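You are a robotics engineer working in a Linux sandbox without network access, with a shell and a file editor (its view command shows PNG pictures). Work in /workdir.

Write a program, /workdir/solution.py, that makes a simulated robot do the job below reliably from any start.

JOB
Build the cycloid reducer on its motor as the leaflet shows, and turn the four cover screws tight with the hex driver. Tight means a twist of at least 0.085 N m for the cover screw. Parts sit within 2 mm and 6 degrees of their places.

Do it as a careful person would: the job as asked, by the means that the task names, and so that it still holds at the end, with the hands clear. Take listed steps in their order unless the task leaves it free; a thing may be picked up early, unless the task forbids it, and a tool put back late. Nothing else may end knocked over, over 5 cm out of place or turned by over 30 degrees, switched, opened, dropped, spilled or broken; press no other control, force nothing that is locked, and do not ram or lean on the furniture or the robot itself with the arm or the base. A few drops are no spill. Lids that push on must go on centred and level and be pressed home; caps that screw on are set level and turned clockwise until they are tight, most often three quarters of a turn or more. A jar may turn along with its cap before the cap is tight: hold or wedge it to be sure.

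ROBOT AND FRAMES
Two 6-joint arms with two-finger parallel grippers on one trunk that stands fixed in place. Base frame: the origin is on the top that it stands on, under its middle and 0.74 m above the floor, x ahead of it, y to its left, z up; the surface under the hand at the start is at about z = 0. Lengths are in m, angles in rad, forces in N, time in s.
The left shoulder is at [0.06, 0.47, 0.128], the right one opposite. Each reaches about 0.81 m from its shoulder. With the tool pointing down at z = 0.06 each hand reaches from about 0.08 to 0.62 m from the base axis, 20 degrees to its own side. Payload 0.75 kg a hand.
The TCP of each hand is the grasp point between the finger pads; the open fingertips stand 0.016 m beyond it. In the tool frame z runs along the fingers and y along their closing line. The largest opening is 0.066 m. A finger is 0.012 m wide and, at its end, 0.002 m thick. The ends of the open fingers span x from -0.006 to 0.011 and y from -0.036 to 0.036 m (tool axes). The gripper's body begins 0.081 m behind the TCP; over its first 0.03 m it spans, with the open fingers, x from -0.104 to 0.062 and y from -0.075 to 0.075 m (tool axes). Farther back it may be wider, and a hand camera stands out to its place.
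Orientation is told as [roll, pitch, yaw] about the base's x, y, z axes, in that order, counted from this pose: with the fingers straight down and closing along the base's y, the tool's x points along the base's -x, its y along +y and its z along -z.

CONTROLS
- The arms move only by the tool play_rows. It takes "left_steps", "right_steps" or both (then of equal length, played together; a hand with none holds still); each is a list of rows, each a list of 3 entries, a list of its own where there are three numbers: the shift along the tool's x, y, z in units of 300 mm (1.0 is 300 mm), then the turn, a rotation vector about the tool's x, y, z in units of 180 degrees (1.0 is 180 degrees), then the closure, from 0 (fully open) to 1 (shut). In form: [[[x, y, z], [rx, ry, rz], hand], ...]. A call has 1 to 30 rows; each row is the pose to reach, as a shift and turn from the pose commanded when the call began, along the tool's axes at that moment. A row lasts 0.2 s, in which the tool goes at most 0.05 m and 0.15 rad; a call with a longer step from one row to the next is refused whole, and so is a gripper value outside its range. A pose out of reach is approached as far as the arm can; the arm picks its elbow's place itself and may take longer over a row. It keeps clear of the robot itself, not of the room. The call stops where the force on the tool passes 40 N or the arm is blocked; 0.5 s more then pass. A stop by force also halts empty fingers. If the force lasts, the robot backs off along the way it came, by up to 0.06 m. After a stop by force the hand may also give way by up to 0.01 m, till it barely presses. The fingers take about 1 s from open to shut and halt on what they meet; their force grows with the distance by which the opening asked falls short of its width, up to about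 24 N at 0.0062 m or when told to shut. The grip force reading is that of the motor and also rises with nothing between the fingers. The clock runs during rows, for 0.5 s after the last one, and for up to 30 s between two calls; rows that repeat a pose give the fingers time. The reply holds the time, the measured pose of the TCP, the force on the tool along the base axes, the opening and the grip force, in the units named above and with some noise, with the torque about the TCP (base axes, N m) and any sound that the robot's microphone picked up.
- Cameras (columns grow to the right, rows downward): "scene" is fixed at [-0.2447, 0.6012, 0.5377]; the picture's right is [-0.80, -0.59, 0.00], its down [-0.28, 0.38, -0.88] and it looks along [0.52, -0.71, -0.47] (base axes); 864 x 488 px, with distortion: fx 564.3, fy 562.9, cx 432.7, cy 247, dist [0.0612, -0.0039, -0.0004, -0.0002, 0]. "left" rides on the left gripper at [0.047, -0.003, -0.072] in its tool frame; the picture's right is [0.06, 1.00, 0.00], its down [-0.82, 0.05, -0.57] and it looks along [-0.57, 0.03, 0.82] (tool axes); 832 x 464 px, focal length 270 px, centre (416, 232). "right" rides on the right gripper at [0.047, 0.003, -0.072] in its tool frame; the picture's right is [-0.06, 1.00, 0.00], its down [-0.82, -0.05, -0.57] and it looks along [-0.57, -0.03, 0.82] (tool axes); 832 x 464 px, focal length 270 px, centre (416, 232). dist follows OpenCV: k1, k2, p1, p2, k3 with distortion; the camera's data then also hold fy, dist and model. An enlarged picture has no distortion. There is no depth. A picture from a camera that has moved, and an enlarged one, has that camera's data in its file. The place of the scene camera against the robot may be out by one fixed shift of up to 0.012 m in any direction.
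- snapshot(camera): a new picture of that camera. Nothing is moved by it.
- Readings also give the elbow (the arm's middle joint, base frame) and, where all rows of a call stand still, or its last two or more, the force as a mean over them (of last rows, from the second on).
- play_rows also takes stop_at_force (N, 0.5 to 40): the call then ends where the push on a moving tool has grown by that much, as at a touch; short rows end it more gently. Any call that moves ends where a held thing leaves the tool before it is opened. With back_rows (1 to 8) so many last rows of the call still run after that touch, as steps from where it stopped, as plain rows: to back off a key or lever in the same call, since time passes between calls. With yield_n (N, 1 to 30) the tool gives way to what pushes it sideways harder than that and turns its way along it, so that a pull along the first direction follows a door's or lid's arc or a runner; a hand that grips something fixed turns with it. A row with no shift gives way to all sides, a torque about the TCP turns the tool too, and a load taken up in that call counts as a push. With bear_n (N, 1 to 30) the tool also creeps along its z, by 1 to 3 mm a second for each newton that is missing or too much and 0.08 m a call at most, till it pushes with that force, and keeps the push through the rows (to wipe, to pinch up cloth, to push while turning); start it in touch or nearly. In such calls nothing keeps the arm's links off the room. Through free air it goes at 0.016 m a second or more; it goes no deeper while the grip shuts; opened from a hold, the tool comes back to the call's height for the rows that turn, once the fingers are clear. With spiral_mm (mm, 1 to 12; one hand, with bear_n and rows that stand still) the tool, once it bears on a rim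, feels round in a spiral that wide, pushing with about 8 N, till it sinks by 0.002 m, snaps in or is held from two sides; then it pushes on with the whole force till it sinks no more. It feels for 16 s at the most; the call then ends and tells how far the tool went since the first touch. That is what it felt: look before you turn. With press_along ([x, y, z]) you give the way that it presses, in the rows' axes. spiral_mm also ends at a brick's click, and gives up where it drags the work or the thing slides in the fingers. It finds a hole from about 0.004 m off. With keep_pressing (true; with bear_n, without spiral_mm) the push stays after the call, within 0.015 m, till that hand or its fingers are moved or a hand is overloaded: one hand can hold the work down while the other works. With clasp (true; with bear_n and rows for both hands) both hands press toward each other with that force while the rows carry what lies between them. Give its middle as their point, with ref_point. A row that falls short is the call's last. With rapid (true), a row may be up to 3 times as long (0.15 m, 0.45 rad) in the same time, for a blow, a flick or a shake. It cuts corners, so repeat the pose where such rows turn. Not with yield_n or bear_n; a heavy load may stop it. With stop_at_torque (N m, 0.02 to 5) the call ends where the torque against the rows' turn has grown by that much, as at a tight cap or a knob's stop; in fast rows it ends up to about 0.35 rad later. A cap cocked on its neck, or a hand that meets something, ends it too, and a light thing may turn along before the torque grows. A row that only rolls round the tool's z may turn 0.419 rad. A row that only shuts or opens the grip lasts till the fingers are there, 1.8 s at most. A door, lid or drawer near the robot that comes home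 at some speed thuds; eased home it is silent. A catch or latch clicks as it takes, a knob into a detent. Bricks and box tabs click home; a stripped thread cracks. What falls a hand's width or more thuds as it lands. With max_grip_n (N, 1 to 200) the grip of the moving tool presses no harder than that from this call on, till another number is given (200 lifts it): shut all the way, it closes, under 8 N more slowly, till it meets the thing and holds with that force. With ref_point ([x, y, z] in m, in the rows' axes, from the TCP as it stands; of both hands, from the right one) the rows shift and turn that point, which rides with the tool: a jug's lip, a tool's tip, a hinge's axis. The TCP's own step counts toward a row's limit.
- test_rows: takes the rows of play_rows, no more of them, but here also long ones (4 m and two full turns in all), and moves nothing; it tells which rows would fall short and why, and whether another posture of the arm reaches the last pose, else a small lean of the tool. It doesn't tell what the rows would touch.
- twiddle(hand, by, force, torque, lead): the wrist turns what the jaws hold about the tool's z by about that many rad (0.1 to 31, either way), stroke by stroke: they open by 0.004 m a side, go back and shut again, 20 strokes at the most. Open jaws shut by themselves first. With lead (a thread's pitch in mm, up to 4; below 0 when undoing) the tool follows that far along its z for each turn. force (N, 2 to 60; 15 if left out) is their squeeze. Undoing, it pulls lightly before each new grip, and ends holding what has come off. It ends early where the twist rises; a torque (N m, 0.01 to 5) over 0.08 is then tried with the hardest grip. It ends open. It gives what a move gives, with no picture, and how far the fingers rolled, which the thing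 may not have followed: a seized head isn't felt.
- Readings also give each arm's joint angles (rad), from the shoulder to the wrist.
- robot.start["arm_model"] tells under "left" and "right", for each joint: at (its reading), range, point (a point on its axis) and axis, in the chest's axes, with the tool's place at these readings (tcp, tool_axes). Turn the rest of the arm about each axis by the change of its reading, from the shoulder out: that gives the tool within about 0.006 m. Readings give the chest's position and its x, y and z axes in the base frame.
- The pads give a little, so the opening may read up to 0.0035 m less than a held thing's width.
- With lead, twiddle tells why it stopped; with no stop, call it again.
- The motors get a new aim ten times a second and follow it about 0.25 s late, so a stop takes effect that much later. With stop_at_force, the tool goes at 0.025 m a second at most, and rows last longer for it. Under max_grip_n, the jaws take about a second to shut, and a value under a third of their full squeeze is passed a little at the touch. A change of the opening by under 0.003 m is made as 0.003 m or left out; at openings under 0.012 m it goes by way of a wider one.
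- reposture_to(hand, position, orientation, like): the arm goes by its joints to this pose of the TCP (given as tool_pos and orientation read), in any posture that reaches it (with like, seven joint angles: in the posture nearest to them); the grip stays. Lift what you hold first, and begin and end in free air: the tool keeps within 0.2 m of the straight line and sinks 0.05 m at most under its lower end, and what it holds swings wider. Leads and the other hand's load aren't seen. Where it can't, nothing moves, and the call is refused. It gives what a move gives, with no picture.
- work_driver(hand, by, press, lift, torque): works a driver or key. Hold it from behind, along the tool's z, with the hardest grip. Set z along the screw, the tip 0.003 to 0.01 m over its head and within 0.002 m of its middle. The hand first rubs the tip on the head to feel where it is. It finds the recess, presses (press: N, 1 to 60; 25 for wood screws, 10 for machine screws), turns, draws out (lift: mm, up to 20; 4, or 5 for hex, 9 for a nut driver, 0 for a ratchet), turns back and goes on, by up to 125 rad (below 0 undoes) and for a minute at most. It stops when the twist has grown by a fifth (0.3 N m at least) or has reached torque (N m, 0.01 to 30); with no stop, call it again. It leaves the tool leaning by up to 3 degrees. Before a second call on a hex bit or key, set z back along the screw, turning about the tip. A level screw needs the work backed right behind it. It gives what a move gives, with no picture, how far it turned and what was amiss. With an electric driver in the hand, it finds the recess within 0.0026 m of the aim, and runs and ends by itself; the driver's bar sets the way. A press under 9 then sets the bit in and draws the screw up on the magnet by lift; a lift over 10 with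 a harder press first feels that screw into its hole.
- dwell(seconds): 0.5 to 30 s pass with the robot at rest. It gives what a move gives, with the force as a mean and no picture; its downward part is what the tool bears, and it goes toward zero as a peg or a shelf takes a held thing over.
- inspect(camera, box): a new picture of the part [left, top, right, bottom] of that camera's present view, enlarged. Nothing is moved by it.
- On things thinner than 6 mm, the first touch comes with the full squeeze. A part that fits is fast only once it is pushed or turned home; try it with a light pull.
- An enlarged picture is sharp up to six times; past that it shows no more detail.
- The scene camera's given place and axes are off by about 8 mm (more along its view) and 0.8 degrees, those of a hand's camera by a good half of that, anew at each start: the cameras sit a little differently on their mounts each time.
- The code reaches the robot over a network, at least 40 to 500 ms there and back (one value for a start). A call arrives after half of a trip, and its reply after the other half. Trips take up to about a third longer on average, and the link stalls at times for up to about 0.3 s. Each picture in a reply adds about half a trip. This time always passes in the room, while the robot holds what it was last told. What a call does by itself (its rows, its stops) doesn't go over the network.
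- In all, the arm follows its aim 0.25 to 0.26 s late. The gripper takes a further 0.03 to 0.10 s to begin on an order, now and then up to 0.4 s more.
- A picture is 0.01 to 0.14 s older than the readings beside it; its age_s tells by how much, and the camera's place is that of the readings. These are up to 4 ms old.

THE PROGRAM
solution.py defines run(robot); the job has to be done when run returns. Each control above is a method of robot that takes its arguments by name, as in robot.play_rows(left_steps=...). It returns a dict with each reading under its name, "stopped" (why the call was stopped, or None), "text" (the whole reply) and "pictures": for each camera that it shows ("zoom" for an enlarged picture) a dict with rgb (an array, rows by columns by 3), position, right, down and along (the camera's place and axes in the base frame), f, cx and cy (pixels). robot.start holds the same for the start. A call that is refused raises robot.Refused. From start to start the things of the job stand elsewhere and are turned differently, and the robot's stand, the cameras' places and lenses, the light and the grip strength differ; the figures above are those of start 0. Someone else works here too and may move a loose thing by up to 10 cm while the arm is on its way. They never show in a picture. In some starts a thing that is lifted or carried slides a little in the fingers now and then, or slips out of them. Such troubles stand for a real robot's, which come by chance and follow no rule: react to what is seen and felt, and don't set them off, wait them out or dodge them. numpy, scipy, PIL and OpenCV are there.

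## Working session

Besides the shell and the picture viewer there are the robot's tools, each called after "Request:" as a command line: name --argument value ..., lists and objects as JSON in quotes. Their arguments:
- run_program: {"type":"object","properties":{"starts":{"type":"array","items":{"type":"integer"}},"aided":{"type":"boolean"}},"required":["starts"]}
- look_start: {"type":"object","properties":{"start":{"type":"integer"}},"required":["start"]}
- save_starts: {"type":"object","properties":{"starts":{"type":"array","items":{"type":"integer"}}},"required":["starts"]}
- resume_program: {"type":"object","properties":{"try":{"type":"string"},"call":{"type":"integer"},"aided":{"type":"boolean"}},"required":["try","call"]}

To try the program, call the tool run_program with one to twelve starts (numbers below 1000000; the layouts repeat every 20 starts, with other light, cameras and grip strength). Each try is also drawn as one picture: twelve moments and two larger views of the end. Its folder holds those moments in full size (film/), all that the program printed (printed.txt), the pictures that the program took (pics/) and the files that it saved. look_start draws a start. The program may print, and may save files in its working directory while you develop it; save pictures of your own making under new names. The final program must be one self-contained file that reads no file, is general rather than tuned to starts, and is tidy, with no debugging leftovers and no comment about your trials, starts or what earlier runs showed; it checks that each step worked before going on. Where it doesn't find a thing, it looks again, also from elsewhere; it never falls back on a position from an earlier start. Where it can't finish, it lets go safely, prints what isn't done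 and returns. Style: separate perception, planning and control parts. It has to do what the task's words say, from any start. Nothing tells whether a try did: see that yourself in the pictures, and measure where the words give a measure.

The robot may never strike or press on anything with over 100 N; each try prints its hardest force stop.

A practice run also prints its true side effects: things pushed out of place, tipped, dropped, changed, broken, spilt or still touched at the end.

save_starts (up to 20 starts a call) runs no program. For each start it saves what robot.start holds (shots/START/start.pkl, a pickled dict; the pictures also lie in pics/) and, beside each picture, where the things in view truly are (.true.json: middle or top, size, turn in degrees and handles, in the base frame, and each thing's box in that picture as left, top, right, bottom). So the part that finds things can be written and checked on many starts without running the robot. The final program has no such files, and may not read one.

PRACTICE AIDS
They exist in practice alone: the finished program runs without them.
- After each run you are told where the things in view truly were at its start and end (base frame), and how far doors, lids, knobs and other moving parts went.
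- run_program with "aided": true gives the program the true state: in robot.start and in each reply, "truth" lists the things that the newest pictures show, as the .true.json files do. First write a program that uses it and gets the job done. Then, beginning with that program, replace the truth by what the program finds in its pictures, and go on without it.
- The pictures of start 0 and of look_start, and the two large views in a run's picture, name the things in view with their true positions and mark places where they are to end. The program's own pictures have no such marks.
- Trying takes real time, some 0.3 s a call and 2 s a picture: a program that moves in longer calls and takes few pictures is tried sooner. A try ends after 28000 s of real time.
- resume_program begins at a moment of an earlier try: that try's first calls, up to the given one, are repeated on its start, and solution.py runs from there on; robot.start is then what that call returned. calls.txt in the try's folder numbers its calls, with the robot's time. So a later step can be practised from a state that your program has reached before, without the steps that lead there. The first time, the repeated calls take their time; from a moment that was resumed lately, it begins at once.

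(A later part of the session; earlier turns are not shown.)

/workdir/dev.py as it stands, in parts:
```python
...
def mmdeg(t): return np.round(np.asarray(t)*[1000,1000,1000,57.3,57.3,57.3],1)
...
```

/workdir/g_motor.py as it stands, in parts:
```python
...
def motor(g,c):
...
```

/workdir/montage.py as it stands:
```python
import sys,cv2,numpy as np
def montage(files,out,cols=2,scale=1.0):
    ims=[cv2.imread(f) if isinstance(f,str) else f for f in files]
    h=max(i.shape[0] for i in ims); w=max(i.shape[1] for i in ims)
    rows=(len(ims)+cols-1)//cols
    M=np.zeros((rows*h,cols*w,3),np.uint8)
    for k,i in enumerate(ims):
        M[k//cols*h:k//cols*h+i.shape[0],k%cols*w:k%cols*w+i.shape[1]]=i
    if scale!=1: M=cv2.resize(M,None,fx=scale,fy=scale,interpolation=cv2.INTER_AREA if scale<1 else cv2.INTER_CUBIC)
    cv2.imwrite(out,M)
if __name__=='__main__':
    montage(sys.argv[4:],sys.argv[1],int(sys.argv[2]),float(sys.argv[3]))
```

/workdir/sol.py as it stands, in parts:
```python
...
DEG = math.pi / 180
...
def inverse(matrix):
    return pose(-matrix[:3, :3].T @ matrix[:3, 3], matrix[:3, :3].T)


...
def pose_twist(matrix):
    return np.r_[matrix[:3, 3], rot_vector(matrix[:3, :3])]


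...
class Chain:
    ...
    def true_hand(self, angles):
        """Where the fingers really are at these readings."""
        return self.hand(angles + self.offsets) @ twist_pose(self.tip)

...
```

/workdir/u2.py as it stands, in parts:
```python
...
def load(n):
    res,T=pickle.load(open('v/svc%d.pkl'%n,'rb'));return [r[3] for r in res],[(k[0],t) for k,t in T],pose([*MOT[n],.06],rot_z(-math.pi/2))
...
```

```bash
cd /workdir && cut -c1-200 runs/040_start0/log.txt; echo; cut -c1-200 runs/040_start5/log.txt
```

```text
[5 8s] 001_fingers 1.00/156 [-3.5  3.4  7.1 -0.1 -0.5 -0.1]  0.0s
[8 12s] 002_fingers 1.00/155 [ 1.5  1.8  2.2  0.2 -0.6  0.4]  0.1s
[35 43s] 003_motor 0.75/1210 [ -0.7 -20.3   7.7  -1.3  -3.1 -98.7]  2.3s
[37 48s] 004_motor 0.73/1303 [-0.8  1.3 -0.4 -0.3  0.4 -0.1]  0.2s
[40 55s] 005_motor 0.63/1321 [5.8 2.8 1.3 0.4 0.4 0.2]  2.2s
[42 60s] 006_motor 0.74/1322 [ 1.5  0.7 -0.9  0.4 -0.3  0. ]  0.2s
[44 64s] 007_motor 0.74/1310 [ 0.3  1.1  0.3  0.3 -0.2  0. ]  0.2s
[46 67s] 008_motor 0.73/1299 [-0.2 -0.1 -0.5  0.1  0.  -0. ]  0.2s
[46 67s] find_fixtures -> True {'rack': ([197.0, -303.0], 90), 'leaflet': ([477.0, -11.0], 0), 'stand': ([281.0, -303.0], 90)}
[49 76s] 009_motor 0.81/1142 [-0.7 -0.3  0.2 -0.1  0.1 -0. ]  0.2s
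[51 79s] 010_motor 0.85/1266 [-0.8  0.3  0.1  0.   0.1  0. ]  0.2s
[53 82s] 011_motor 0.82/1209 [0.1 0.3 0.1 0.  0.1 0.1]  0.2s
[55 87s] 012_motor 0.78/1269 [-0.4 -0.3 -0.6 -0.1 -0.1 -0. ]  0.2s
[58 95s] 013_motor 0.76/1198 [-0.2  0.4 -0.1  0.1  0.1 -0. ]  0.2s
[60 98s] 014_motor 0.72/1266 [-0.1  0.4 -0.2  0.1 -0.  -0. ]  0.2s
[62 101s] 015_motor 0.75/1217 [-0.  -0.2 -0.2  0.1 -0.  -0.1]  0.2s
[64 104s] 016_motor 0.79/1132 [-0.2 -0.  -0.2  0.   0.1  0. ]  0.2s
[66 108s] 017_motor 0.75/1113 [ 0.1 -0.1  0.1 -0.1  0.   0. ]  0.2s
[68 112s] 018_motor 0.76/1135 [0.2 0.  0.1 0.1 0.1 0. ]  0.2s
[70 115s] 019_motor 0.76/1227 [ 0.1 -0.   0.1  0.1 -0.  -0. ]  0.2s
[72 117s] 020_motor 0.72/1265 [ 0.2 -0.1  0.  -0.  -0.  -0. ]  0.2s
[72 117s] 021_flat 0.75/911 [ 0.  -0.1  0.   0.   0.   2.5]  0.3s
[72 117s] find_fixtures -> True {'rack': ([197.0, -304.0], 90), 'leaflet': ([478.0, -10.0], 0), 'stand': ([281.0, -300.0], 90), 'motor': ([315.0, -78.0], -90)}
[72 117s] find_parts -> {'roller': 7, 'cam': 1, 'disc': 1, 'flange': 1, 'bearing': 1, 'cover': 1, 'screw': 4}
[72 117s] fit ===== roller 0
[74 125s]  022_fallen_roller 0.00/0 [ 2.4  2.6  0.9  0.   0.  -0. ] true-err [ 21.3 -50.2   0.9] tilt 0 0.1s
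[74 125s] TROUBLE Trouble('the roller is not where it was seen')
[100 156s] find_parts -> {'roller': 7, 'cam': 1, 'disc': 1, 'flange': 1, 'bearing': 1, 'cover': 1, 'screw': 4}
[100 156s] fit ===== roller 0
[103 168s]  023_fallen_roller 0.91/296 [-0.7 -0.4 -0.2 -0.   0.  -0. ] true-err [-6.   1.2 -0.2] tilt 0 0.0s
[103 168s]  take right roller at [177.  10.   8.] lean 0 cost 0.0
[106 173s]   024_resting_roller 0.95/297 [ 0.1 -0.   0.   0.1  0.1 -0. ] true-err [-5.8  1.1 -0.2] tilt 0 0.0s
[109 177s]   sink -> [ 0.4  0.4  0.9 -0.1 -0.2 -0. ] trim [ 0.1 -0.9 -0.7]
[113 182s]   lower -> [ 0.1 -0.3 -0.4  0.1 -0.3  0. ] F[0.2, 0.4, 3.9]
[115 185s]  take -> w 12.6
[116 185s]  025_held_roller 0.98/179 [-0.4  0.1  0.3  0.1  0.2  0. ] true-err [-5.5  1.2  0.1] tilt 0 0.0s
[117 188s]  insert right lean 1
[118 188s]   026_held_roller 0.92/180 [ 0.  -0.1  0.2  0.  -0.  -0. ] true-err [-4.6  2.  -0.5] tilt 1 0.0s
[119 188s]   027_assembly 0.84/384 [-0.1 -0.1 -0.6  0.  -0.2 -0. ]  0.1s
[122 192s]   sink -> [ 0.2 -0.4  0.7 -0.3 -0.  -0. ] trim [-0.1 -0.7 -0.7]
[129 201s]   lower -> [-0.5 -0.4  0.4  0.2 -0.1  0.3] F[0.6, 0.5, 14.9]
[133 204s]  028_seated_roller 0.84/296 [0.3 0.2 0.  0.  0.1 0. ] true-err [-4.3  2.4 -0.6] tilt 0 0.0s
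[133 204s] fit ===== roller 1
[136 212s]  029_fallen_roller 0.89/296 [ 0.1 -0.7 -0.2 -0.1 -0.1 -0. ] true-err [-6.2  1.8 -0.2] tilt 0 0.0s
[136 212s]  take right roller at [219.  48.   8.] lean 0 cost 0.0
[139 218s]   030_resting_roller 0.93/297 [-0.  -0.3  0.3 -0.1  0.2 -0. ] true-err [-6.2  1.5  0.2] tilt 0 0.0s
[142 222s]   sink -> [-0.2  0.5  0.3  0.2  0.   0.1] trim [ 0.3 -0.7 -0.5]
[146 227s]   lower -> [-0.1 -0.7 -0.5 -0.1 -0.1  0.1] F[1.3, 2.3, 2.5]
[148 230s]  take -> w 12.9
[149 230s]  031_held_roller 0.98/182 [ 0.1 -0.1  0.2 -0.1  0.  -0. ] true-err [-5.9  1.2  0.1] tilt 0 0.0s
[150 233s]  insert right lean 0
[151 233s]   032_held_roller 0.91/181 [ 0.  -0.  -0.   0.1  0.2 -0. ] true-err [-3.8  2.8 -0.6] tilt 0 0.0s
[152 233s]   033_assembly 0.69/668 [ 0.4  0.1 -0.4 -0.1  0.1  0. ]  0.1s
[155 237s]   sink -> [-0.7  0.2 -0.1 -0.   0.1  0. ] trim [-0.1 -0.1  0.1]
[162 246s]   lower -> [-0.  -0.3 -0.  -0.2  0.1  0.3] F[-0.1, 1.2, 13.3]
[166 250s]  034_seated_roller 0.87/297 [ 0.   0.3 -0.   0.   0.2 -0. ] true-err [-4.7  2.6 -0.5] tilt 0 0.0s
[166 250s] fit ===== roller 2
[169 258s]  035_fallen_roller 0.81/298 [ 0.1 -0.8 -0.2  0.  -0.1 -0. ] true-err [-6.2  1.8 -0.2] tilt 0 0.0s
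[169 258s]  take right roller at [228.  79.   8.] lean 0 cost 0.0
[173 266s]   036_resting_roller 0.90/297 [-0.1 -0.1  0.4 -0.1  0.2  0. ] true-err [-6.2  1.7  0.2] tilt 0 0.0s
[176 270s]   sink -> [ 0.6  0.5  0.2  0.2 -0.1 -0.3] trim [-0.3 -0.2  0.3]
[180 275s]   lower -> [ 0.7  0.3 -0.6 -0.1 -0.   0.1] F[0.7, 2.8, 2.2]
[182 278s]  take -> w 12.6
[183 278s]  037_held_roller 0.91/180 [ 0.3 -1.   0.  -0.   0.3  0. ] true-err [-6.2  1.   0. ] tilt 0 0.0s
[184 281s]  insert right lean 0
[185 281s]   038_held_roller 0.88/180 [-0.  -0.  -0.   0.2  0.1 -0. ] true-err [-4.7  2.4 -0.7] tilt 0 0.0s
[186 281s]   039_assembly 0.79/475 [ 0.   0.1 -0.3  0.   0.2  0. ]  0.1s
[189 284s]   sink -> [-0.4 -0.8 -2.2 -0.  -0.1 -0. ] trim [-0.2  0.4  1.8]
[196 293s]   lower -> [-0.1 -0.7 -0.3  0.1 -0.  -0.1] F[1.8, 2.4, 12.0]
[200 297s]  040_seated_roller 0.84/297 [-0.1 -0.1 -0.3  0.1  0.1 -0. ] true-err [-5.   2.4 -0.7] tilt 0 0.0s

[5 5s] 001_fingers 1.00/152 [-1.3  4.8  6.7 -0.2  0.1  0.2]  0.0s
[8 9s] 002_fingers 0.99/166 [-1.4  4.  -0.5  0.4  0.3 -0. ]  0.0s
[36 50s] 003_motor 0.11/1036 [-48.1  56.1  29.9   2.1   8.4 177.3]  2.1s
[38 56s] 004_motor 0.10/1104 [  58.   -17.3    7.3    7.6    0.6 -135.2]  2.1s
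[40 62s] 005_motor 0.10/1159 [  26.8  -16.3   36.    -2.8    0.7 -134.8]  2.3s
[42 68s] 006_motor 0.62/1321 [  6.5 -15.1  -9.9  -3.9  -5.8 -97.7]  2.2s
[44 73s] 007_motor 0.76/1304 [ 0.8 -0.3  0.4  0.2 -0.  -0.2]  0.2s
[47 80s] 008_motor 0.80/1320 [-8.5 -1.  -3.3  1.3  2.  -0.4]  2.0s
[49 85s] 009_motor 0.85/1303 [ 0.4  0.2 -0.1 -0.1 -0.2  0.3]  0.2s
[49 85s] find_fixtures -> True {'rack': ([264.0, -250.0], 90), 'leaflet': ([554.0, -23.0], 2), 'stand': ([350.0, -250.0], 90)}
[51 89s] 010_motor 0.85/1208 [ 0.4  0.4 -0.1 -0.  -0.1  0.1]  0.2s
[53 93s] 011_motor 0.83/1260 [-1.2 -0.  -0.3 -0.2  0.  -0.1]  0.2s
[55 96s] 012_motor 0.82/1148 [-0.1  0.2  0.1 -0.2 -0.1 -0.1]  0.2s
[57 103s] 013_motor 0.82/1257 [ 0.1 -1.2  0.3 -0.  -0.1  0.1]  0.2s
[59 106s] 014_motor 0.77/1270 [ 0.1 -0.1 -0.4 -0.  -0.   0. ]  0.2s
[62 114s] 015_motor 0.88/1188 [ 1.3 -1.1 -0.8 -0.1 -0.2 -0.2]  0.2s
[64 118s] 016_motor 0.68/1266 [ 0.2  0.7 -0.5 -0.4 -0.1 -0.1]  0.2s
[66 121s] 017_motor 0.70/1181 [-0.1  0.6  0.4 -0.3 -0.1  0.1]  0.2s
[68 124s] 018_motor 0.85/1136 [ 2.6 -3.3 -0.1 -0.4 -0.  -0.5]  0.2s
[70 129s] 019_motor 0.77/1095 [ 2.2 -0.8 -0.7 -0.  -0.1 -0.1]  0.2s
[72 134s] 020_motor 0.80/1113 [ 2.  -5.8  0.   0.1 -0.3 -0.8]  0.2s
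[74 137s] 021_motor 0.82/1200 [-1.5  1.2 -1.6  0.  -0.1  0.2]  0.2s
[76 140s] 022_motor 0.83/1251 [-0.2  0.  -0.9 -0.  -0.2 -0. ]  0.2s
[76 140s] 023_flat 0.48/987 [  0.1  -0.   -0.    0.    0.  -12. ]  0.3s
[76 140s] find_fixtures -> True {'rack': ([264.0, -252.0], 90), 'leaflet': ([553.0, -23.0], 2), 'stand': ([348.0, -249.0], 90), 'motor': ([382.0, -26.0], -90)}
[76 140s] find_parts -> {'roller': 7, 'cam': 1, 'disc': 1, 'flange': 1, 'bearing': 1, 'cover': 1, 'screw': 4}
[76 140s] fit ===== roller 0
[78 150s]  024_fallen_roller 0.95/295 [ 0.8  0.8 -1.3 -0.1 -0.  -0. ] true-err [12.9  2.5 -1.3] tilt 0 0.0s
[78 150s]  take right roller at [172.  36.   7.] lean 0 cost 0.0
[81 157s]   025_resting_roller 0.96/297 [-1.  -0.4 -0.3 -0.  -0.1  0. ] true-err [11.9  2.1 -1.6] tilt 0 0.0s
[84 162s]   sink -> [-0.3 -0.7 -1.6 -0.2 -0.   0. ] trim [-0.5  0.2  0.5]
[88 167s]   lower -> [ 0.1 -0.3  0.1  0.  -0.1 -0.1] F[0.0, 1.5, 3.3]
[90 170s]  take -> w 12.7
[91 170s]  026_held_roller 0.98/182 [ 0.3 -0.5  0.5  0.1 -0.2 -0. ] true-err [11.2  1.9 -1.6] tilt 0 0.0s
[92 174s]  insert right lean 0
[93 174s]   027_held_roller 0.95/179 [-0.  -0.  -0.1  0.1  0.  -0. ] true-err [11.5  3.4  0.2] tilt 1 0.0s
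[94 174s]   028_assembly 0.91/317 [-0.3 -0.  -0.4 -0.2 -0.5 -0. ]  0.1s
[97 178s]   sink -> [-0.3  0.4  0.6 -0.1  0.1 -0.2] trim [ 0.7 -0.   0.8]
[104 188s]   lower -> [ 0.7 -0.1 -0.1  0.1 -0.1 -0.2] F[2.6, 4.5, 10.8]
[108 192s]  029_seated_roller 0.91/297 [ 0.1  0.4 -0.4  0.1  0.2 -0. ] true-err [12.3  4.1 -0.7] tilt 0 0.0s
[108 192s] fit ===== roller 1
[111 201s]  030_fallen_roller 0.94/296 [ 2.3 -1.1  0.3 -0.  -0.1 -0. ] true-err [13.4  3.6  0.3] tilt 0 0.0s
[111 201s]  take right roller at [ 383. -169.    8.] lean 0 cost 0.0
[114 206s]   031_resting_roller 0.96/296 [-0.2  0.3 -0.3 -0.1  0.1  0. ] true-err [13.2  4.   0. ] tilt 0 0.0s
[117 210s]   sink -> [ 0.4 -0.   0.5  0.  -0.  -0.4] trim [-0.5  0.2 -0.2]
[121 216s]   lower -> [-0.  -0.3 -0.3  0.1 -0.1 -0.1] F[0.7, 1.3, 2.8]
[123 219s]  take -> w 12.7
[124 219s]  032_held_roller 0.94/178 [ 0.  -0.7  1.2  0.1 -0.1 -0. ] true-err [14.   3.7  0.3] tilt 0 0.0s
[125 223s]  insert right lean 0
[126 223s]   033_held_roller 0.97/177 [-0.   0.  -0.1 -0.1  0.1  0. ] true-err [12.9  5.2 -0.2] tilt 0 0.0s
[127 223s]   034_assembly 0.70/543 [ 1.2  0.8 -1.1 -1.  -0.3 -0.3]  0.1s
[130 227s]   sink -> [ 0.8  0.9  3.8  0.2 -0.2 -0.1] trim [-0.4  0.3  1.2]
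[132 230s]   lower -> [ 0.6 -0.  21.2  0.5 -0.5 -0.2] F[7.7, 9.9, 9.2]
[133 236s]   wiggle -> z 100.9 F[-4.3, -6.6, 2.4]
[135 237s]   035_held_roller 0.96/177 [ 0.   0.   0.1  0.  -0.   0. ] true-err [13.2  4.6  0. ] tilt 1 0.0s
[136 237s]   036_assembly 0.72/525 [ 1.3  0.8 -1.  -1.  -0.2 -0.3]  0.1s
[139 242s]   sink -> [ 1.2 -0.1  1.2 -0.1 -0.3 -0. ] trim [-0.9 -0.2 -1.7]
[141 245s]   lower -> [-0.7 -0.8 20.  -0.1  0.   0. ] F[6.9, 8.4, 9.4]
[142 251s]   wiggle -> z 93.3 F[-11.9, -14.7, -2.3]
[147 258s]   lower -> [-1.2 -0.9  0.4 -0.2  0.4 -0.3] F[0.7, 0.5, 12.1]
[151 262s]  037_seated_roller 0.92/296 [-0.4  0.2  0.2  0.6  0.1  0. ] true-err [12.7  4.5 -0.2] tilt 0 0.0s
[151 262s] fit ===== roller 2
[154 271s]  038_fallen_roller 0.94/295 [ 0.1  1.7 -0.3 -0.1  0.   0. ] true-err [ 8.2  6.3 -0.3] tilt 0 0.0s
[154 271s]  take left roller at [534. 306.   8.] lean 24 cost 0.3
[157 275s]   039_resting_roller 0.96/298 [ 0.   0.   0.1 -0.  -0.   0. ] true-err [ 8.3  6.4 -0.3] tilt 0 0.0s
[160 280s]   sink -> [-0.2 -0.4 -0.1 -0.1  0.1 -0.1] trim [0.  1.2 0.3]
[164 286s]   lower -> [-0.   0.4  0.4 -0.1  0.1 -0.1] F[1.9, -1.6, 4.0]
[166 289s]  take -> w 12.7
[167 289s]  040_held_roller 0.91/195 [-0.1  0.1  0.5  0.  -0.1 -0. ] true-err [8.1 6.4 0.1] tilt 0 0.0s
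[168 293s]  insert left lean 24
[169 293s]   041_held_roller 0.88/198 [ 0.   0.   0.   0.1 -0.1  0. ] true-err [12.1  4.6 -0.5] tilt 0 0.0s
[170 293s]   042_assembly 0.91/590 [ 0.3  0.2 -0.2  0.  -0.   0. ]  0.1s
[173 298s]   sink -> [ 1.2  0.9 -1.5  0.2 -0.1  0.4] trim [-0.1  0.3  0.1]
[175 300s]   lower -> [ 0.1 -1.1 20.4 -0.4  0.1 -0. ] F[3.9, -2.7, 10.4]
[176 306s]   wiggle -> z 99.3 F[1.6, -2.6, 2.7]
[181 313s]   lower -> [-0.6  0.2  0.2 -0.1  0.3 -0.1] F[-0.4, 1.0, 12.9]
[185 318s]  043_seated_roller 0.86/298 [-0.  -0.2 -0.1 -0.2  0.1 -0. ] true-err [12.4  3.8 -0.3] tilt 0 0.0s
```

```bash
cd /workdir && ls runs/040_start5/*.pkl; cat > u11.py <<'E'
from dev import *
import glob
for d in sys.argv[1:]:
    f=sorted(glob.glob('runs/%s/state_*.pkl'%d),key=lambda f:int(f.split('_')[-1][:-4]))[1]
    job,_=pickle.load(open(f,'rb'));c=job.scout.calibration
    for ch in c.chains: print(ch.offsets/DEG,mmdeg(ch.tip))
    print(c.motor[:3,3]*1000)
    for ch,q,h,I in c.sightings:
        m=pose_twist(inverse(c.motor)@ch.true_hand(q)@h);print('LR'[ch.outward<0],np.round(q/DEG),mmdeg(m),'chi %.0f'%(m@I@m),mmdeg(np.sqrt(np.diag(np.linalg.inv(I)))))
E
python3 u11.py 040_start5 040_start0; python3 montage.py v/o.png 2 0.75 runs/040_start5/fits/{003,018,020,034}*.jpg
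```

```text
runs/040_start5/state_0.pkl
runs/040_start5/state_108.pkl
runs/040_start5/state_151.pkl
runs/040_start5/state_185.pkl
runs/040_start5/state_76.pkl
[-0.4  0.  -0.1 -1.1 -1.7 -1.1] [-0.1 -0.8 -0.6  0.4 -0.2  0. ]
[-0.9 -0.2 -0.3  3.4 -3.8  1.3] [-0.2  0.3 -0.5 -0.4 -0.1  0. ]
[382.2 -26.3  60. ]
R [54. 15. 68.  0. 85. -0.] [-0.1 -0.6  0.7  0.  -0.2 -0. ] chi 14 [0.3 0.3 0.3 0.1 0.1 0.1]
R [55. -5. 99. -4. 61. -2.] [-0.  -0.2  0.4  0.1 -0.  -0.1] chi 4 [0.3 0.3 0.3 0.1 0.1 0.1]
L [56. 29. 45.  0. 95. -1.] [-0.2 -0.4  0.4 -0.1  0.2  0. ] chi 7 [0.3 0.3 0.3 0.1 0.1 0.1]
L [56.  3. 90.  2. 61.  0.] [ 0.1 -0.2  0.1 -0.   0.  -0. ] chi 1 [0.3 0.3 0.3 0.1 0.1 0.1]
L [56. 13. 93.  2. 41. -1.] [-0.1  0.2 -0.1  0.   0.   0. ] chi 1 [0.3 0.3 0.3 0.1 0.1 0.1]
L [ 69.  24.  72. -23.  69.  59.] [ 0.   0.  -0.   0.1  0.   0.1] chi 1 [0.3 0.3 0.3 0.1 0.1 0.1]
L [ 75.  42.  46. -33.  92.  87.] [-0.1  0.1  0.   0.1 -0.  -0. ] chi 1 [0.3 0.3 0.3 0.1 0.1 0.1]
L [ 40.  50.  32.  35.  96. -81.] [ 0.2  0.1  0.1  0.1 -0.   0. ] chi 1 [0.3 0.3 0.3 0.1 0.1 0.1]
L [ 44.  27.  67.  25.  71. -57.] [ 0.1  0.1 -0.3  0.  -0.   0. ] chi 2 [0.3 0.3 0.3 0.1 0.1 0.1]
R [ 55.   6. 104.  -5.  40.   0.] [ 0.3  0.1 -0.2  0.1 -0.1 -0.1] chi 5 [0.3 0.3 0.3 0.1 0.1 0.1]
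R [ 42.  17.  84.  22.  67. -63.] [-0.4 -0.1  0.1  0.  -0.1  0. ] chi 5 [0.3 0.3 0.3 0.1 0.1 0.1]
R [ 36.  33.  63.  31.  87. -92.] [-0.7 -0.3  0.5  0.1 -0.2  0.1] chi 20 [0.3 0.3 0.3 0.1 0.1 0.1]
R [ 55.  48.  26.  -4. 110. -93.] [ 2.5  2.3  0.4  0.2 -0.4 -0.4] chi 216 [0.3 0.3 0.3 0.1 0.1 0.1]
R [ 55.  48.  30.  -4. 107.  -1.] [ 0.8  1.9  0.2  0.1 -0.1 -0.2] chi 71 [0.3 0.3 0.3 0.1 0.1 0.1]
R [ 55.  48.  24.  -3. 112.  90.] [ 5.3  2.7  0.7  0.4  0.2 -0.8] chi 654 [0.3 0.3 0.3 0.1 0.1 0.1]
R [ 74.  33.  63. -38.  88.  89.] [-0.4 -0.2 -0.7  0.2  0.1  0.2] chi 18 [0.3 0.3 0.3 0.1 0.1 0.1]
R [ 68.  18.  83. -29.  68.  60.] [ 0.  -0.  -0.6  0.2  0.  -0. ] chi 8 [0.3 0.3 0.3 0.1 0.1 0.1]
[-0.6  0.3 -0.2 -0.4  3.1 -1.6] [ 0.3 -0.8 -0.3  0.2 -0.2  0. ]
[ 0.8  0.1 -0.1 -0.8  0.6  0.7] [-0.6  0.4 -0.2 -0.1 -0.2  0. ]
[315.2 -77.7  60. ]
L [64. 36. 33.  0. 99. -0.] [ 0.   0.1 -0.1 -0.1  0.  -0.1] chi 1 [0.3 0.3 0.3 0.1 0.1 0.1]
L [64.  5. 87.  1. 57. -1.] [-0.1  0.3  0.1 -0.  -0.  -0. ] chi 2 [0.3 0.3 0.3 0.1 0.1 0.1]
R [57.  2. 85.  0. 81. -0.] [ 0.4  0.1  0.6 -0.1 -0.3  0. ] chi 10 [0.3 0.3 0.3 0.1 0.1 0.1]
R [ 51.  15.  66.   5.  96. -51.] [-0.   0.1 -0.1 -0.   0.   0.1] chi 1 [0.3 0.3 0.3 0.1 0.1 0.1]
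R [62. 15. 67. -3. 95. 49.] [-0.1 -0.1  0.1 -0.   0.   0. ] chi 1 [0.3 0.3 0.3 0.1 0.1 0.1]
R [ 56. -20. 114.   1.  57.  -1.] [ 0.2 -0.1  0.1 -0.   0.  -0. ] chi 1 [0.3 0.3 0.3 0.1 0.1 0.1]
L [65. 14. 91.  1. 37.  0.] [-0.1 -0.   0.1 -0.  -0.1 -0. ] chi 1 [0.3 0.3 0.3 0.1 0.1 0.1]
L [ 77.  26.  68. -24.  66.  59.] [ 0.1 -0.2  0.2 -0.1  0.   0. ] chi 2 [0.3 0.3 0.3 0.1 0.1 0.1]
L [ 83.  46.  38. -34.  90.  85.] [-0.1  0.   0.  -0.1  0.   0. ] chi 1 [0.3 0.3 0.3 0.1 0.1 0.1]
L [ 53.  29.  63.  24.  67. -56.] [ 0.1 -0.3 -0.5  0.  -0.1 -0. ] chi 6 [0.3 0.3 0.3 0.1 0.1 0.1]
R [ 56.  -9. 121.   1.  33.  -1.] [-0.1 -0.2 -0.  -0.1  0.1 -0. ] chi 1 [0.3 0.3 0.3 0.1 0.1 0.1]
R [ 40.   3. 103.  28.  60. -68.] [-0.3 -0.1 -0.2  0.   0.1 -0. ] chi 3 [0.3 0.3 0.3 0.1 0.1 0.1]
R [  34.   18.   86.   36.   78. -100.] [ 0.1  0.  -0.2  0.   0.1 -0. ] chi 1 [0.3 0.3 0.3 0.1 0.1 0.1]
R [ 56.  23.  68.   1.  88. -92.] [-0.1 -0.1 -0.2 -0.1  0.   0. ] chi 1 [0.3 0.3 0.3 0.1 0.1 0.1]
R [56. 24. 71.  1. 85. -1.] [ 0.1  0.   0.   0.  -0.1  0. ] chi 1 [0.3 0.3 0.3 0.1 0.1 0.1]
R [56. 22. 70.  1. 88. 91.] [-0.1  0.1  0.  -0.1  0.1  0. ] chi 1 [0.3 0.3 0.3 0.1 0.1 0.1]
R [ 79.  17.  88. -34.  78.  99.] [-0.   0.   0.   0.   0.1 -0. ] chi 0 [0.3 0.3 0.3 0.1 0.1 0.1]
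R [ 72.   2. 103. -26.  60.  66.] [ 0.1  0.1  0.   0.  -0.  -0. ] chi 1 [0.3 0.3 0.3 0.1 0.1 0.1]
```

View /workdir/v/o.png

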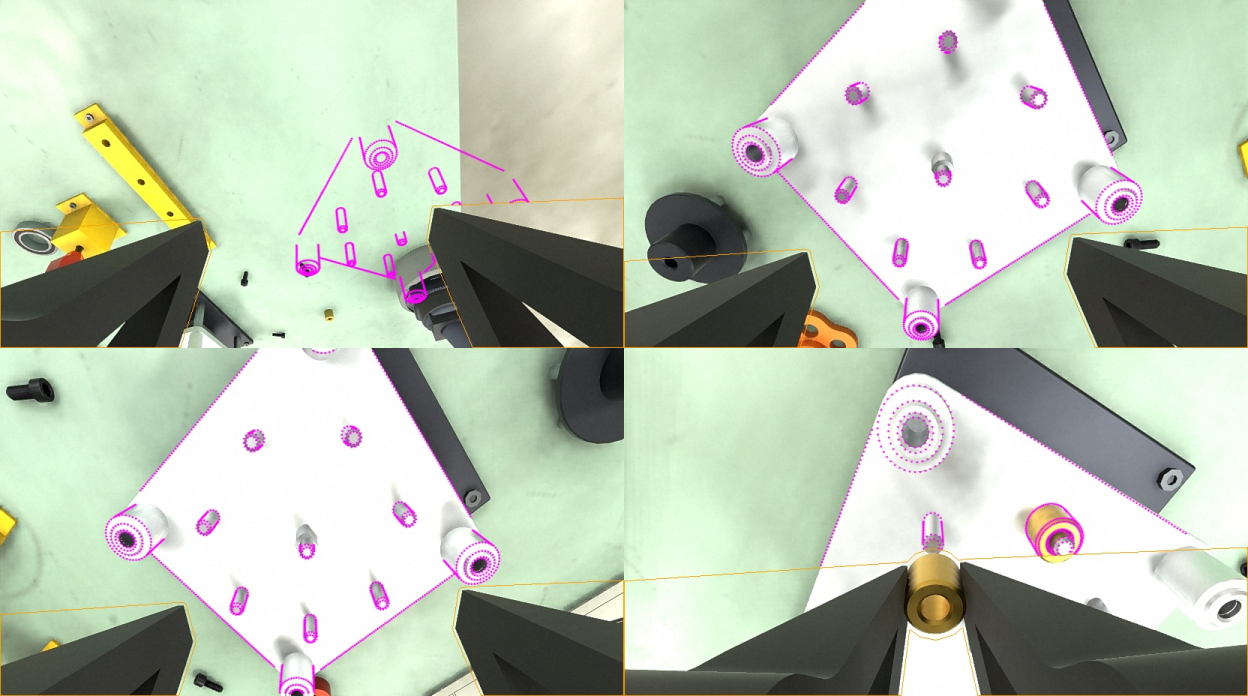

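```bash
cd /workdir && wc -l src/*.py && cat dev.py
```

```text
   118 src/a_math.py
   253 src/b_vision.py
   150 src/c1_parts.py
   161 src/c2_spot.py
    75 src/c3_fit.py
    69 src/d_chain.py
    45 src/d_chain2.py
   123 src/e1_plan.py
   121 src/e2_scene.py
   205 src/e3_grasp.py
    52 src/e4_drive.py
   164 src/f_arm.py
   153 src/g_cell.py
   139 src/h_fit.py
   131 src/i_drive.py
    85 src/z_run.py
  2044 total
"""dev harness: logs, overlays, resumable state"""
import os,sys,pickle,time,traceback,copy
import sol
from sol import *
from s3 import NAMES
np.set_printoptions(linewidth=200,suppress=True,precision=1)
def mmdeg(t): return np.round(np.asarray(t)*[1000,1000,1000,57.3,57.3,57.3],1)
G=dict(calls=0,t=0,truth=[],n=0,depth=0,t0=time.time(),reply=None,trouble=0)
def log(*a):
    with open('log.txt','a') as f: print('[%d %.0fs]'%(G['calls'],G['t'])+' '*G['depth'],*a,file=f)
class Spy:
    def __init__(s,r): s.r=r;s.start=r.start;s.Refused=r.Refused
    def __getattr__(s,k):
        if k.startswith('__'): raise AttributeError(k)
        def f(**kw):
            G['calls']+=1;r=getattr(s.r,k)(**kw);G['t']=r.get('time',G['t'])
            if 'truth' in r and r.get('pictures'): G['truth']=r['truth']
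            if 'left_force' in r: G['reply']=r
            x=[l for l in r['text'].split('\n') if l and not l.startswith(('stops so far','time','left_','right_','chest','left joints','right joints'))]
            if x and k!='inspect': log('TEXT',k,' | '.join(x)[:300])
            return r
        return f
def overlay(view,shape,T,im=None,col=(255,0,255),r=12):
    im=view.rgb[...,::-1].copy() if im is None else im
    cs,_=cv2.findContours(view.blocked,cv2.RETR_LIST,cv2.CHAIN_APPROX_SIMPLE);cv2.drawContours(im,cs,-1,(0,160,255),1)
    _,px,_=visible_edges(view,shape,T)
    for u in px: cv2.circle(im,tuple(np.round((u-0.5)*16).astype(int).tolist()),r,col,-1,cv2.LINE_AA,4)
    return im
def vstate(s):
    d={k:v for k,v in s.__dict__.items() if k not in('colours','_blurred','rgb','blocked')}
    d['jpg']=cv2.imencode('.jpg',s.rgb,[1,97,cv2.IMWRITE_JPEG_SAMPLING_FACTOR,cv2.IMWRITE_JPEG_SAMPLING_FACTOR_444])[1];d['png']=cv2.imencode('.png',s.blocked)[1];return d
def vload(s,d):
    s.__dict__.update(d);s.rgb=cv2.imdecode(s.__dict__.pop('jpg'),1);s.blocked=cv2.imdecode(s.__dict__.pop('png'),0);s._blurred={}
View.__getstate__=vstate;View.__setstate__=vload
def kind_named(n): return getattr(sol,n.upper())
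Kind.__reduce__=lambda s:(kind_named,(s.name,))
def terr(kind,T):
    c=apply(T,kind.middle);ts=[t for t in G['truth'] if NAMES.get(t['name'])==kind.name]
    if not ts: return ''
    t=min(ts,key=lambda t:norm(c-t['centre']));s='true-err %s'%((c-t['centre'])*1000)
    if kind.period and kind is not DRIVER: s+=' yaw %.1f'%(wrap(heading(T[:3,0])-(t['yaw']+{'cam':0,'cover':0}.get(kind.name,30))*DEG,kind.period)/DEG)
    return s+' tilt %s'%t['tilt']
nest=[0]
def spyfit(name,describe):
    old=getattr(sol,name)
    def f(*a,**kw):
        nest[0]+=1;t=time.process_time()
        try: r=old(*a,**kw)
        finally: nest[0]-=1
        if nest[0]==0:
            G['n']+=1;view,shape,guess,kind=describe(*a);os.makedirs('fits',exist_ok=True);fn='fits/%03d_%s%s'%(G['n'],name[4:],'_'+kind.name if kind else '')
            cv2.imwrite(fn+'.jpg',overlay(view,shape,r.pose));pickle.dump((name,a,kw,r.pose,G['truth']),open(fn+'.pkl','wb'))
            c=kind.middle if kind else np.zeros(3)
            log(fn[5:],'%.2f/%d'%(r.share,r.count),mmdeg(difference(r.pose@pose(c),guess@pose(c))),terr(kind,r.pose) if kind else '','%.1fs'%(time.process_time()-t))
        return r
    setattr(sol,name,f)
def spy(cls,name,before=None,after=None):
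    old=getattr(cls,name)
    def f(*a,**kw):
        if before: log(name,before(*a,**kw))
        G['depth']+=1
        try: r=old(*a,**kw)
        finally: G['depth']-=1
        if after: log(name,'->',after(r,*a,**kw))
        return r
    setattr(cls,name,f)
def force(A): return 'F%s'%G['reply'][A.side+'_force']
def lean(H): return 'lean %.0f'%(math.acos(-H[2,2])/DEG)
def install():
    spyfit('fit_fingers',lambda v,h,o:(v,finger_shape(o),h,None))
    spyfit('fit_motor',lambda v,s,g,*r:(v,s,g,None))
    spyfit('fit_flat',lambda vs,m:(vs[0],shaft_shape(),m,None))
    spyfit('fit_resting',lambda v,k,p,*a:(v,k.shape,p,k))
    spyfit('fit_fallen',lambda v,k,p,*a:(v,k.shape,p,k))
    spyfit('fit_held',lambda v,k,h,g,*a:(v,k.shape,h@g,k))
    spyfit('fit_assembly',lambda v,s,m,*a:(v,s,m,None))
    spyfit('fit_seated',lambda v,k,s,*a:(v,head_shape() if k is SCREW else k.shape,s,k))
    spy(Arm,'sink',after=lambda r,A,H,h:'%s trim %s'%(mmdeg(difference(A.hand,shifted(H,h*UP))),A.trim[:3]*1000))
    spy(Arm,'lower',after=lambda r,A,H,*a:'%s %s'%(mmdeg(difference(A.hand,H)),force(A)))
    spy(Arm,'wiggle',after=lambda r,A,*a:'z %.1f %s'%(A.hand[2,3]*1000,force(A)))
    spy(Fitter,'take',lambda s,A,t,g:'%s %s at %s %s cost %.1f'%(A.side,t.kind.name,np.round(t.middle*1000),lean(t.pose@g.hand),g.cost),lambda r,s,A,*a:'w %.1f'%(A.opening*1000))
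    spy(Fitter,'set_down',lambda s,A,T:T[:3,3]*1000)
    spy(Fitter,'insert',lambda s,A,*a:'%s %s'%(A.side,lean(A.hand)))
    spy(Fitter,'press_home',lambda s,t,*a:'',lambda r,*a:r.side)
    spy(Fitter,'fit',lambda s,seat:'===== %s %d'%(seat.kind.name,len(s.scene.seated(seat.kind))))
    spy(Scene,'find_parts',after=lambda r,s,v:'%s'%{k.name:len(s.loose(k)) for k in PARTS if s.loose(k)})
    spy(Scene,'find_fixtures',after=lambda r,s,v:'%s %s'%(r,{k:(np.round(p[:2,3]*1000).tolist(),round(heading(p[:3,0])/DEG)) for k,p in s.fixtures.items()}))
    spy(Driver,'stroke',after=lambda r,s,top,a,b,*x:'%.0f>%.0f first %s depth %.1f end %.0f %s top %.1f held %s T %s'%(a/DEG,b/DEG,(r[0]-top)*1000,r[1]*1000,r[2]/DEG,r[3],top[2]*1000,mmdeg(pose_twist(inverse(s.first_hold)@s.arm.held))[[0,1,2,4]],[t['foot_top_z'][1] for t in G['truth'] if t['name']=='cover screw' and norm(np.array(t['centre'][:2])-top[:2])<.01]))
    spy(Driver,'stow',lambda s:'')
    spy(Driver,'tighten',lambda s,sc:'===== %d left'%len(sc))
    old=Job.back_off
    def back_off(s):
        G['trouble']+=1;log('TROUBLE',repr(sys.exc_info()[1]));
        if G['trouble']>G.get('max_trouble',99): raise SystemExit_()
        return old(s)
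    Job.back_off=back_off
    oldp=Job.persist
    def persist(s,step,tries):
        r=s.robot;s.robot=None
        for A in s.cell.arms: A.robot=None
        pickle.dump((s,G['n']),open('state_%d.pkl'%G['calls'],'wb'));s.robot=r
        for A in s.cell.arms: A.robot=r
        if G.get('until') and G['until'](s): raise SystemExit_()
        return oldp(s,step,tries)
    Job.persist=persist
class SystemExit_(Exception): pass
def go(robot,state=None,body=None,**kw):
    G.update(kw);install();robot=Spy(robot)
    try:
        if state is None: sol.run(robot)
        else:
            job,G['n']=pickle.load(open(state,'rb'));job.robot=robot
            for A in job.cell.arms: A.robot=robot
            G['calls']=int(state.split('_')[-1][:-4])
            if body: body(job)
            else:
                job.scout.get_bearings=lambda:None;Job_=sol.Job;sol.Job=lambda r:job
                sol.run(robot)
    except SystemExit_: print('stopped by dev')
    except Exception: log(traceback.format_exc());print(traceback.format_exc()[-600:])
    print('calls',G['calls'],'sim %.0f'%G['t'],'real %.0f'%(time.time()-G['t0']),'troubles',G['trouble'])
```

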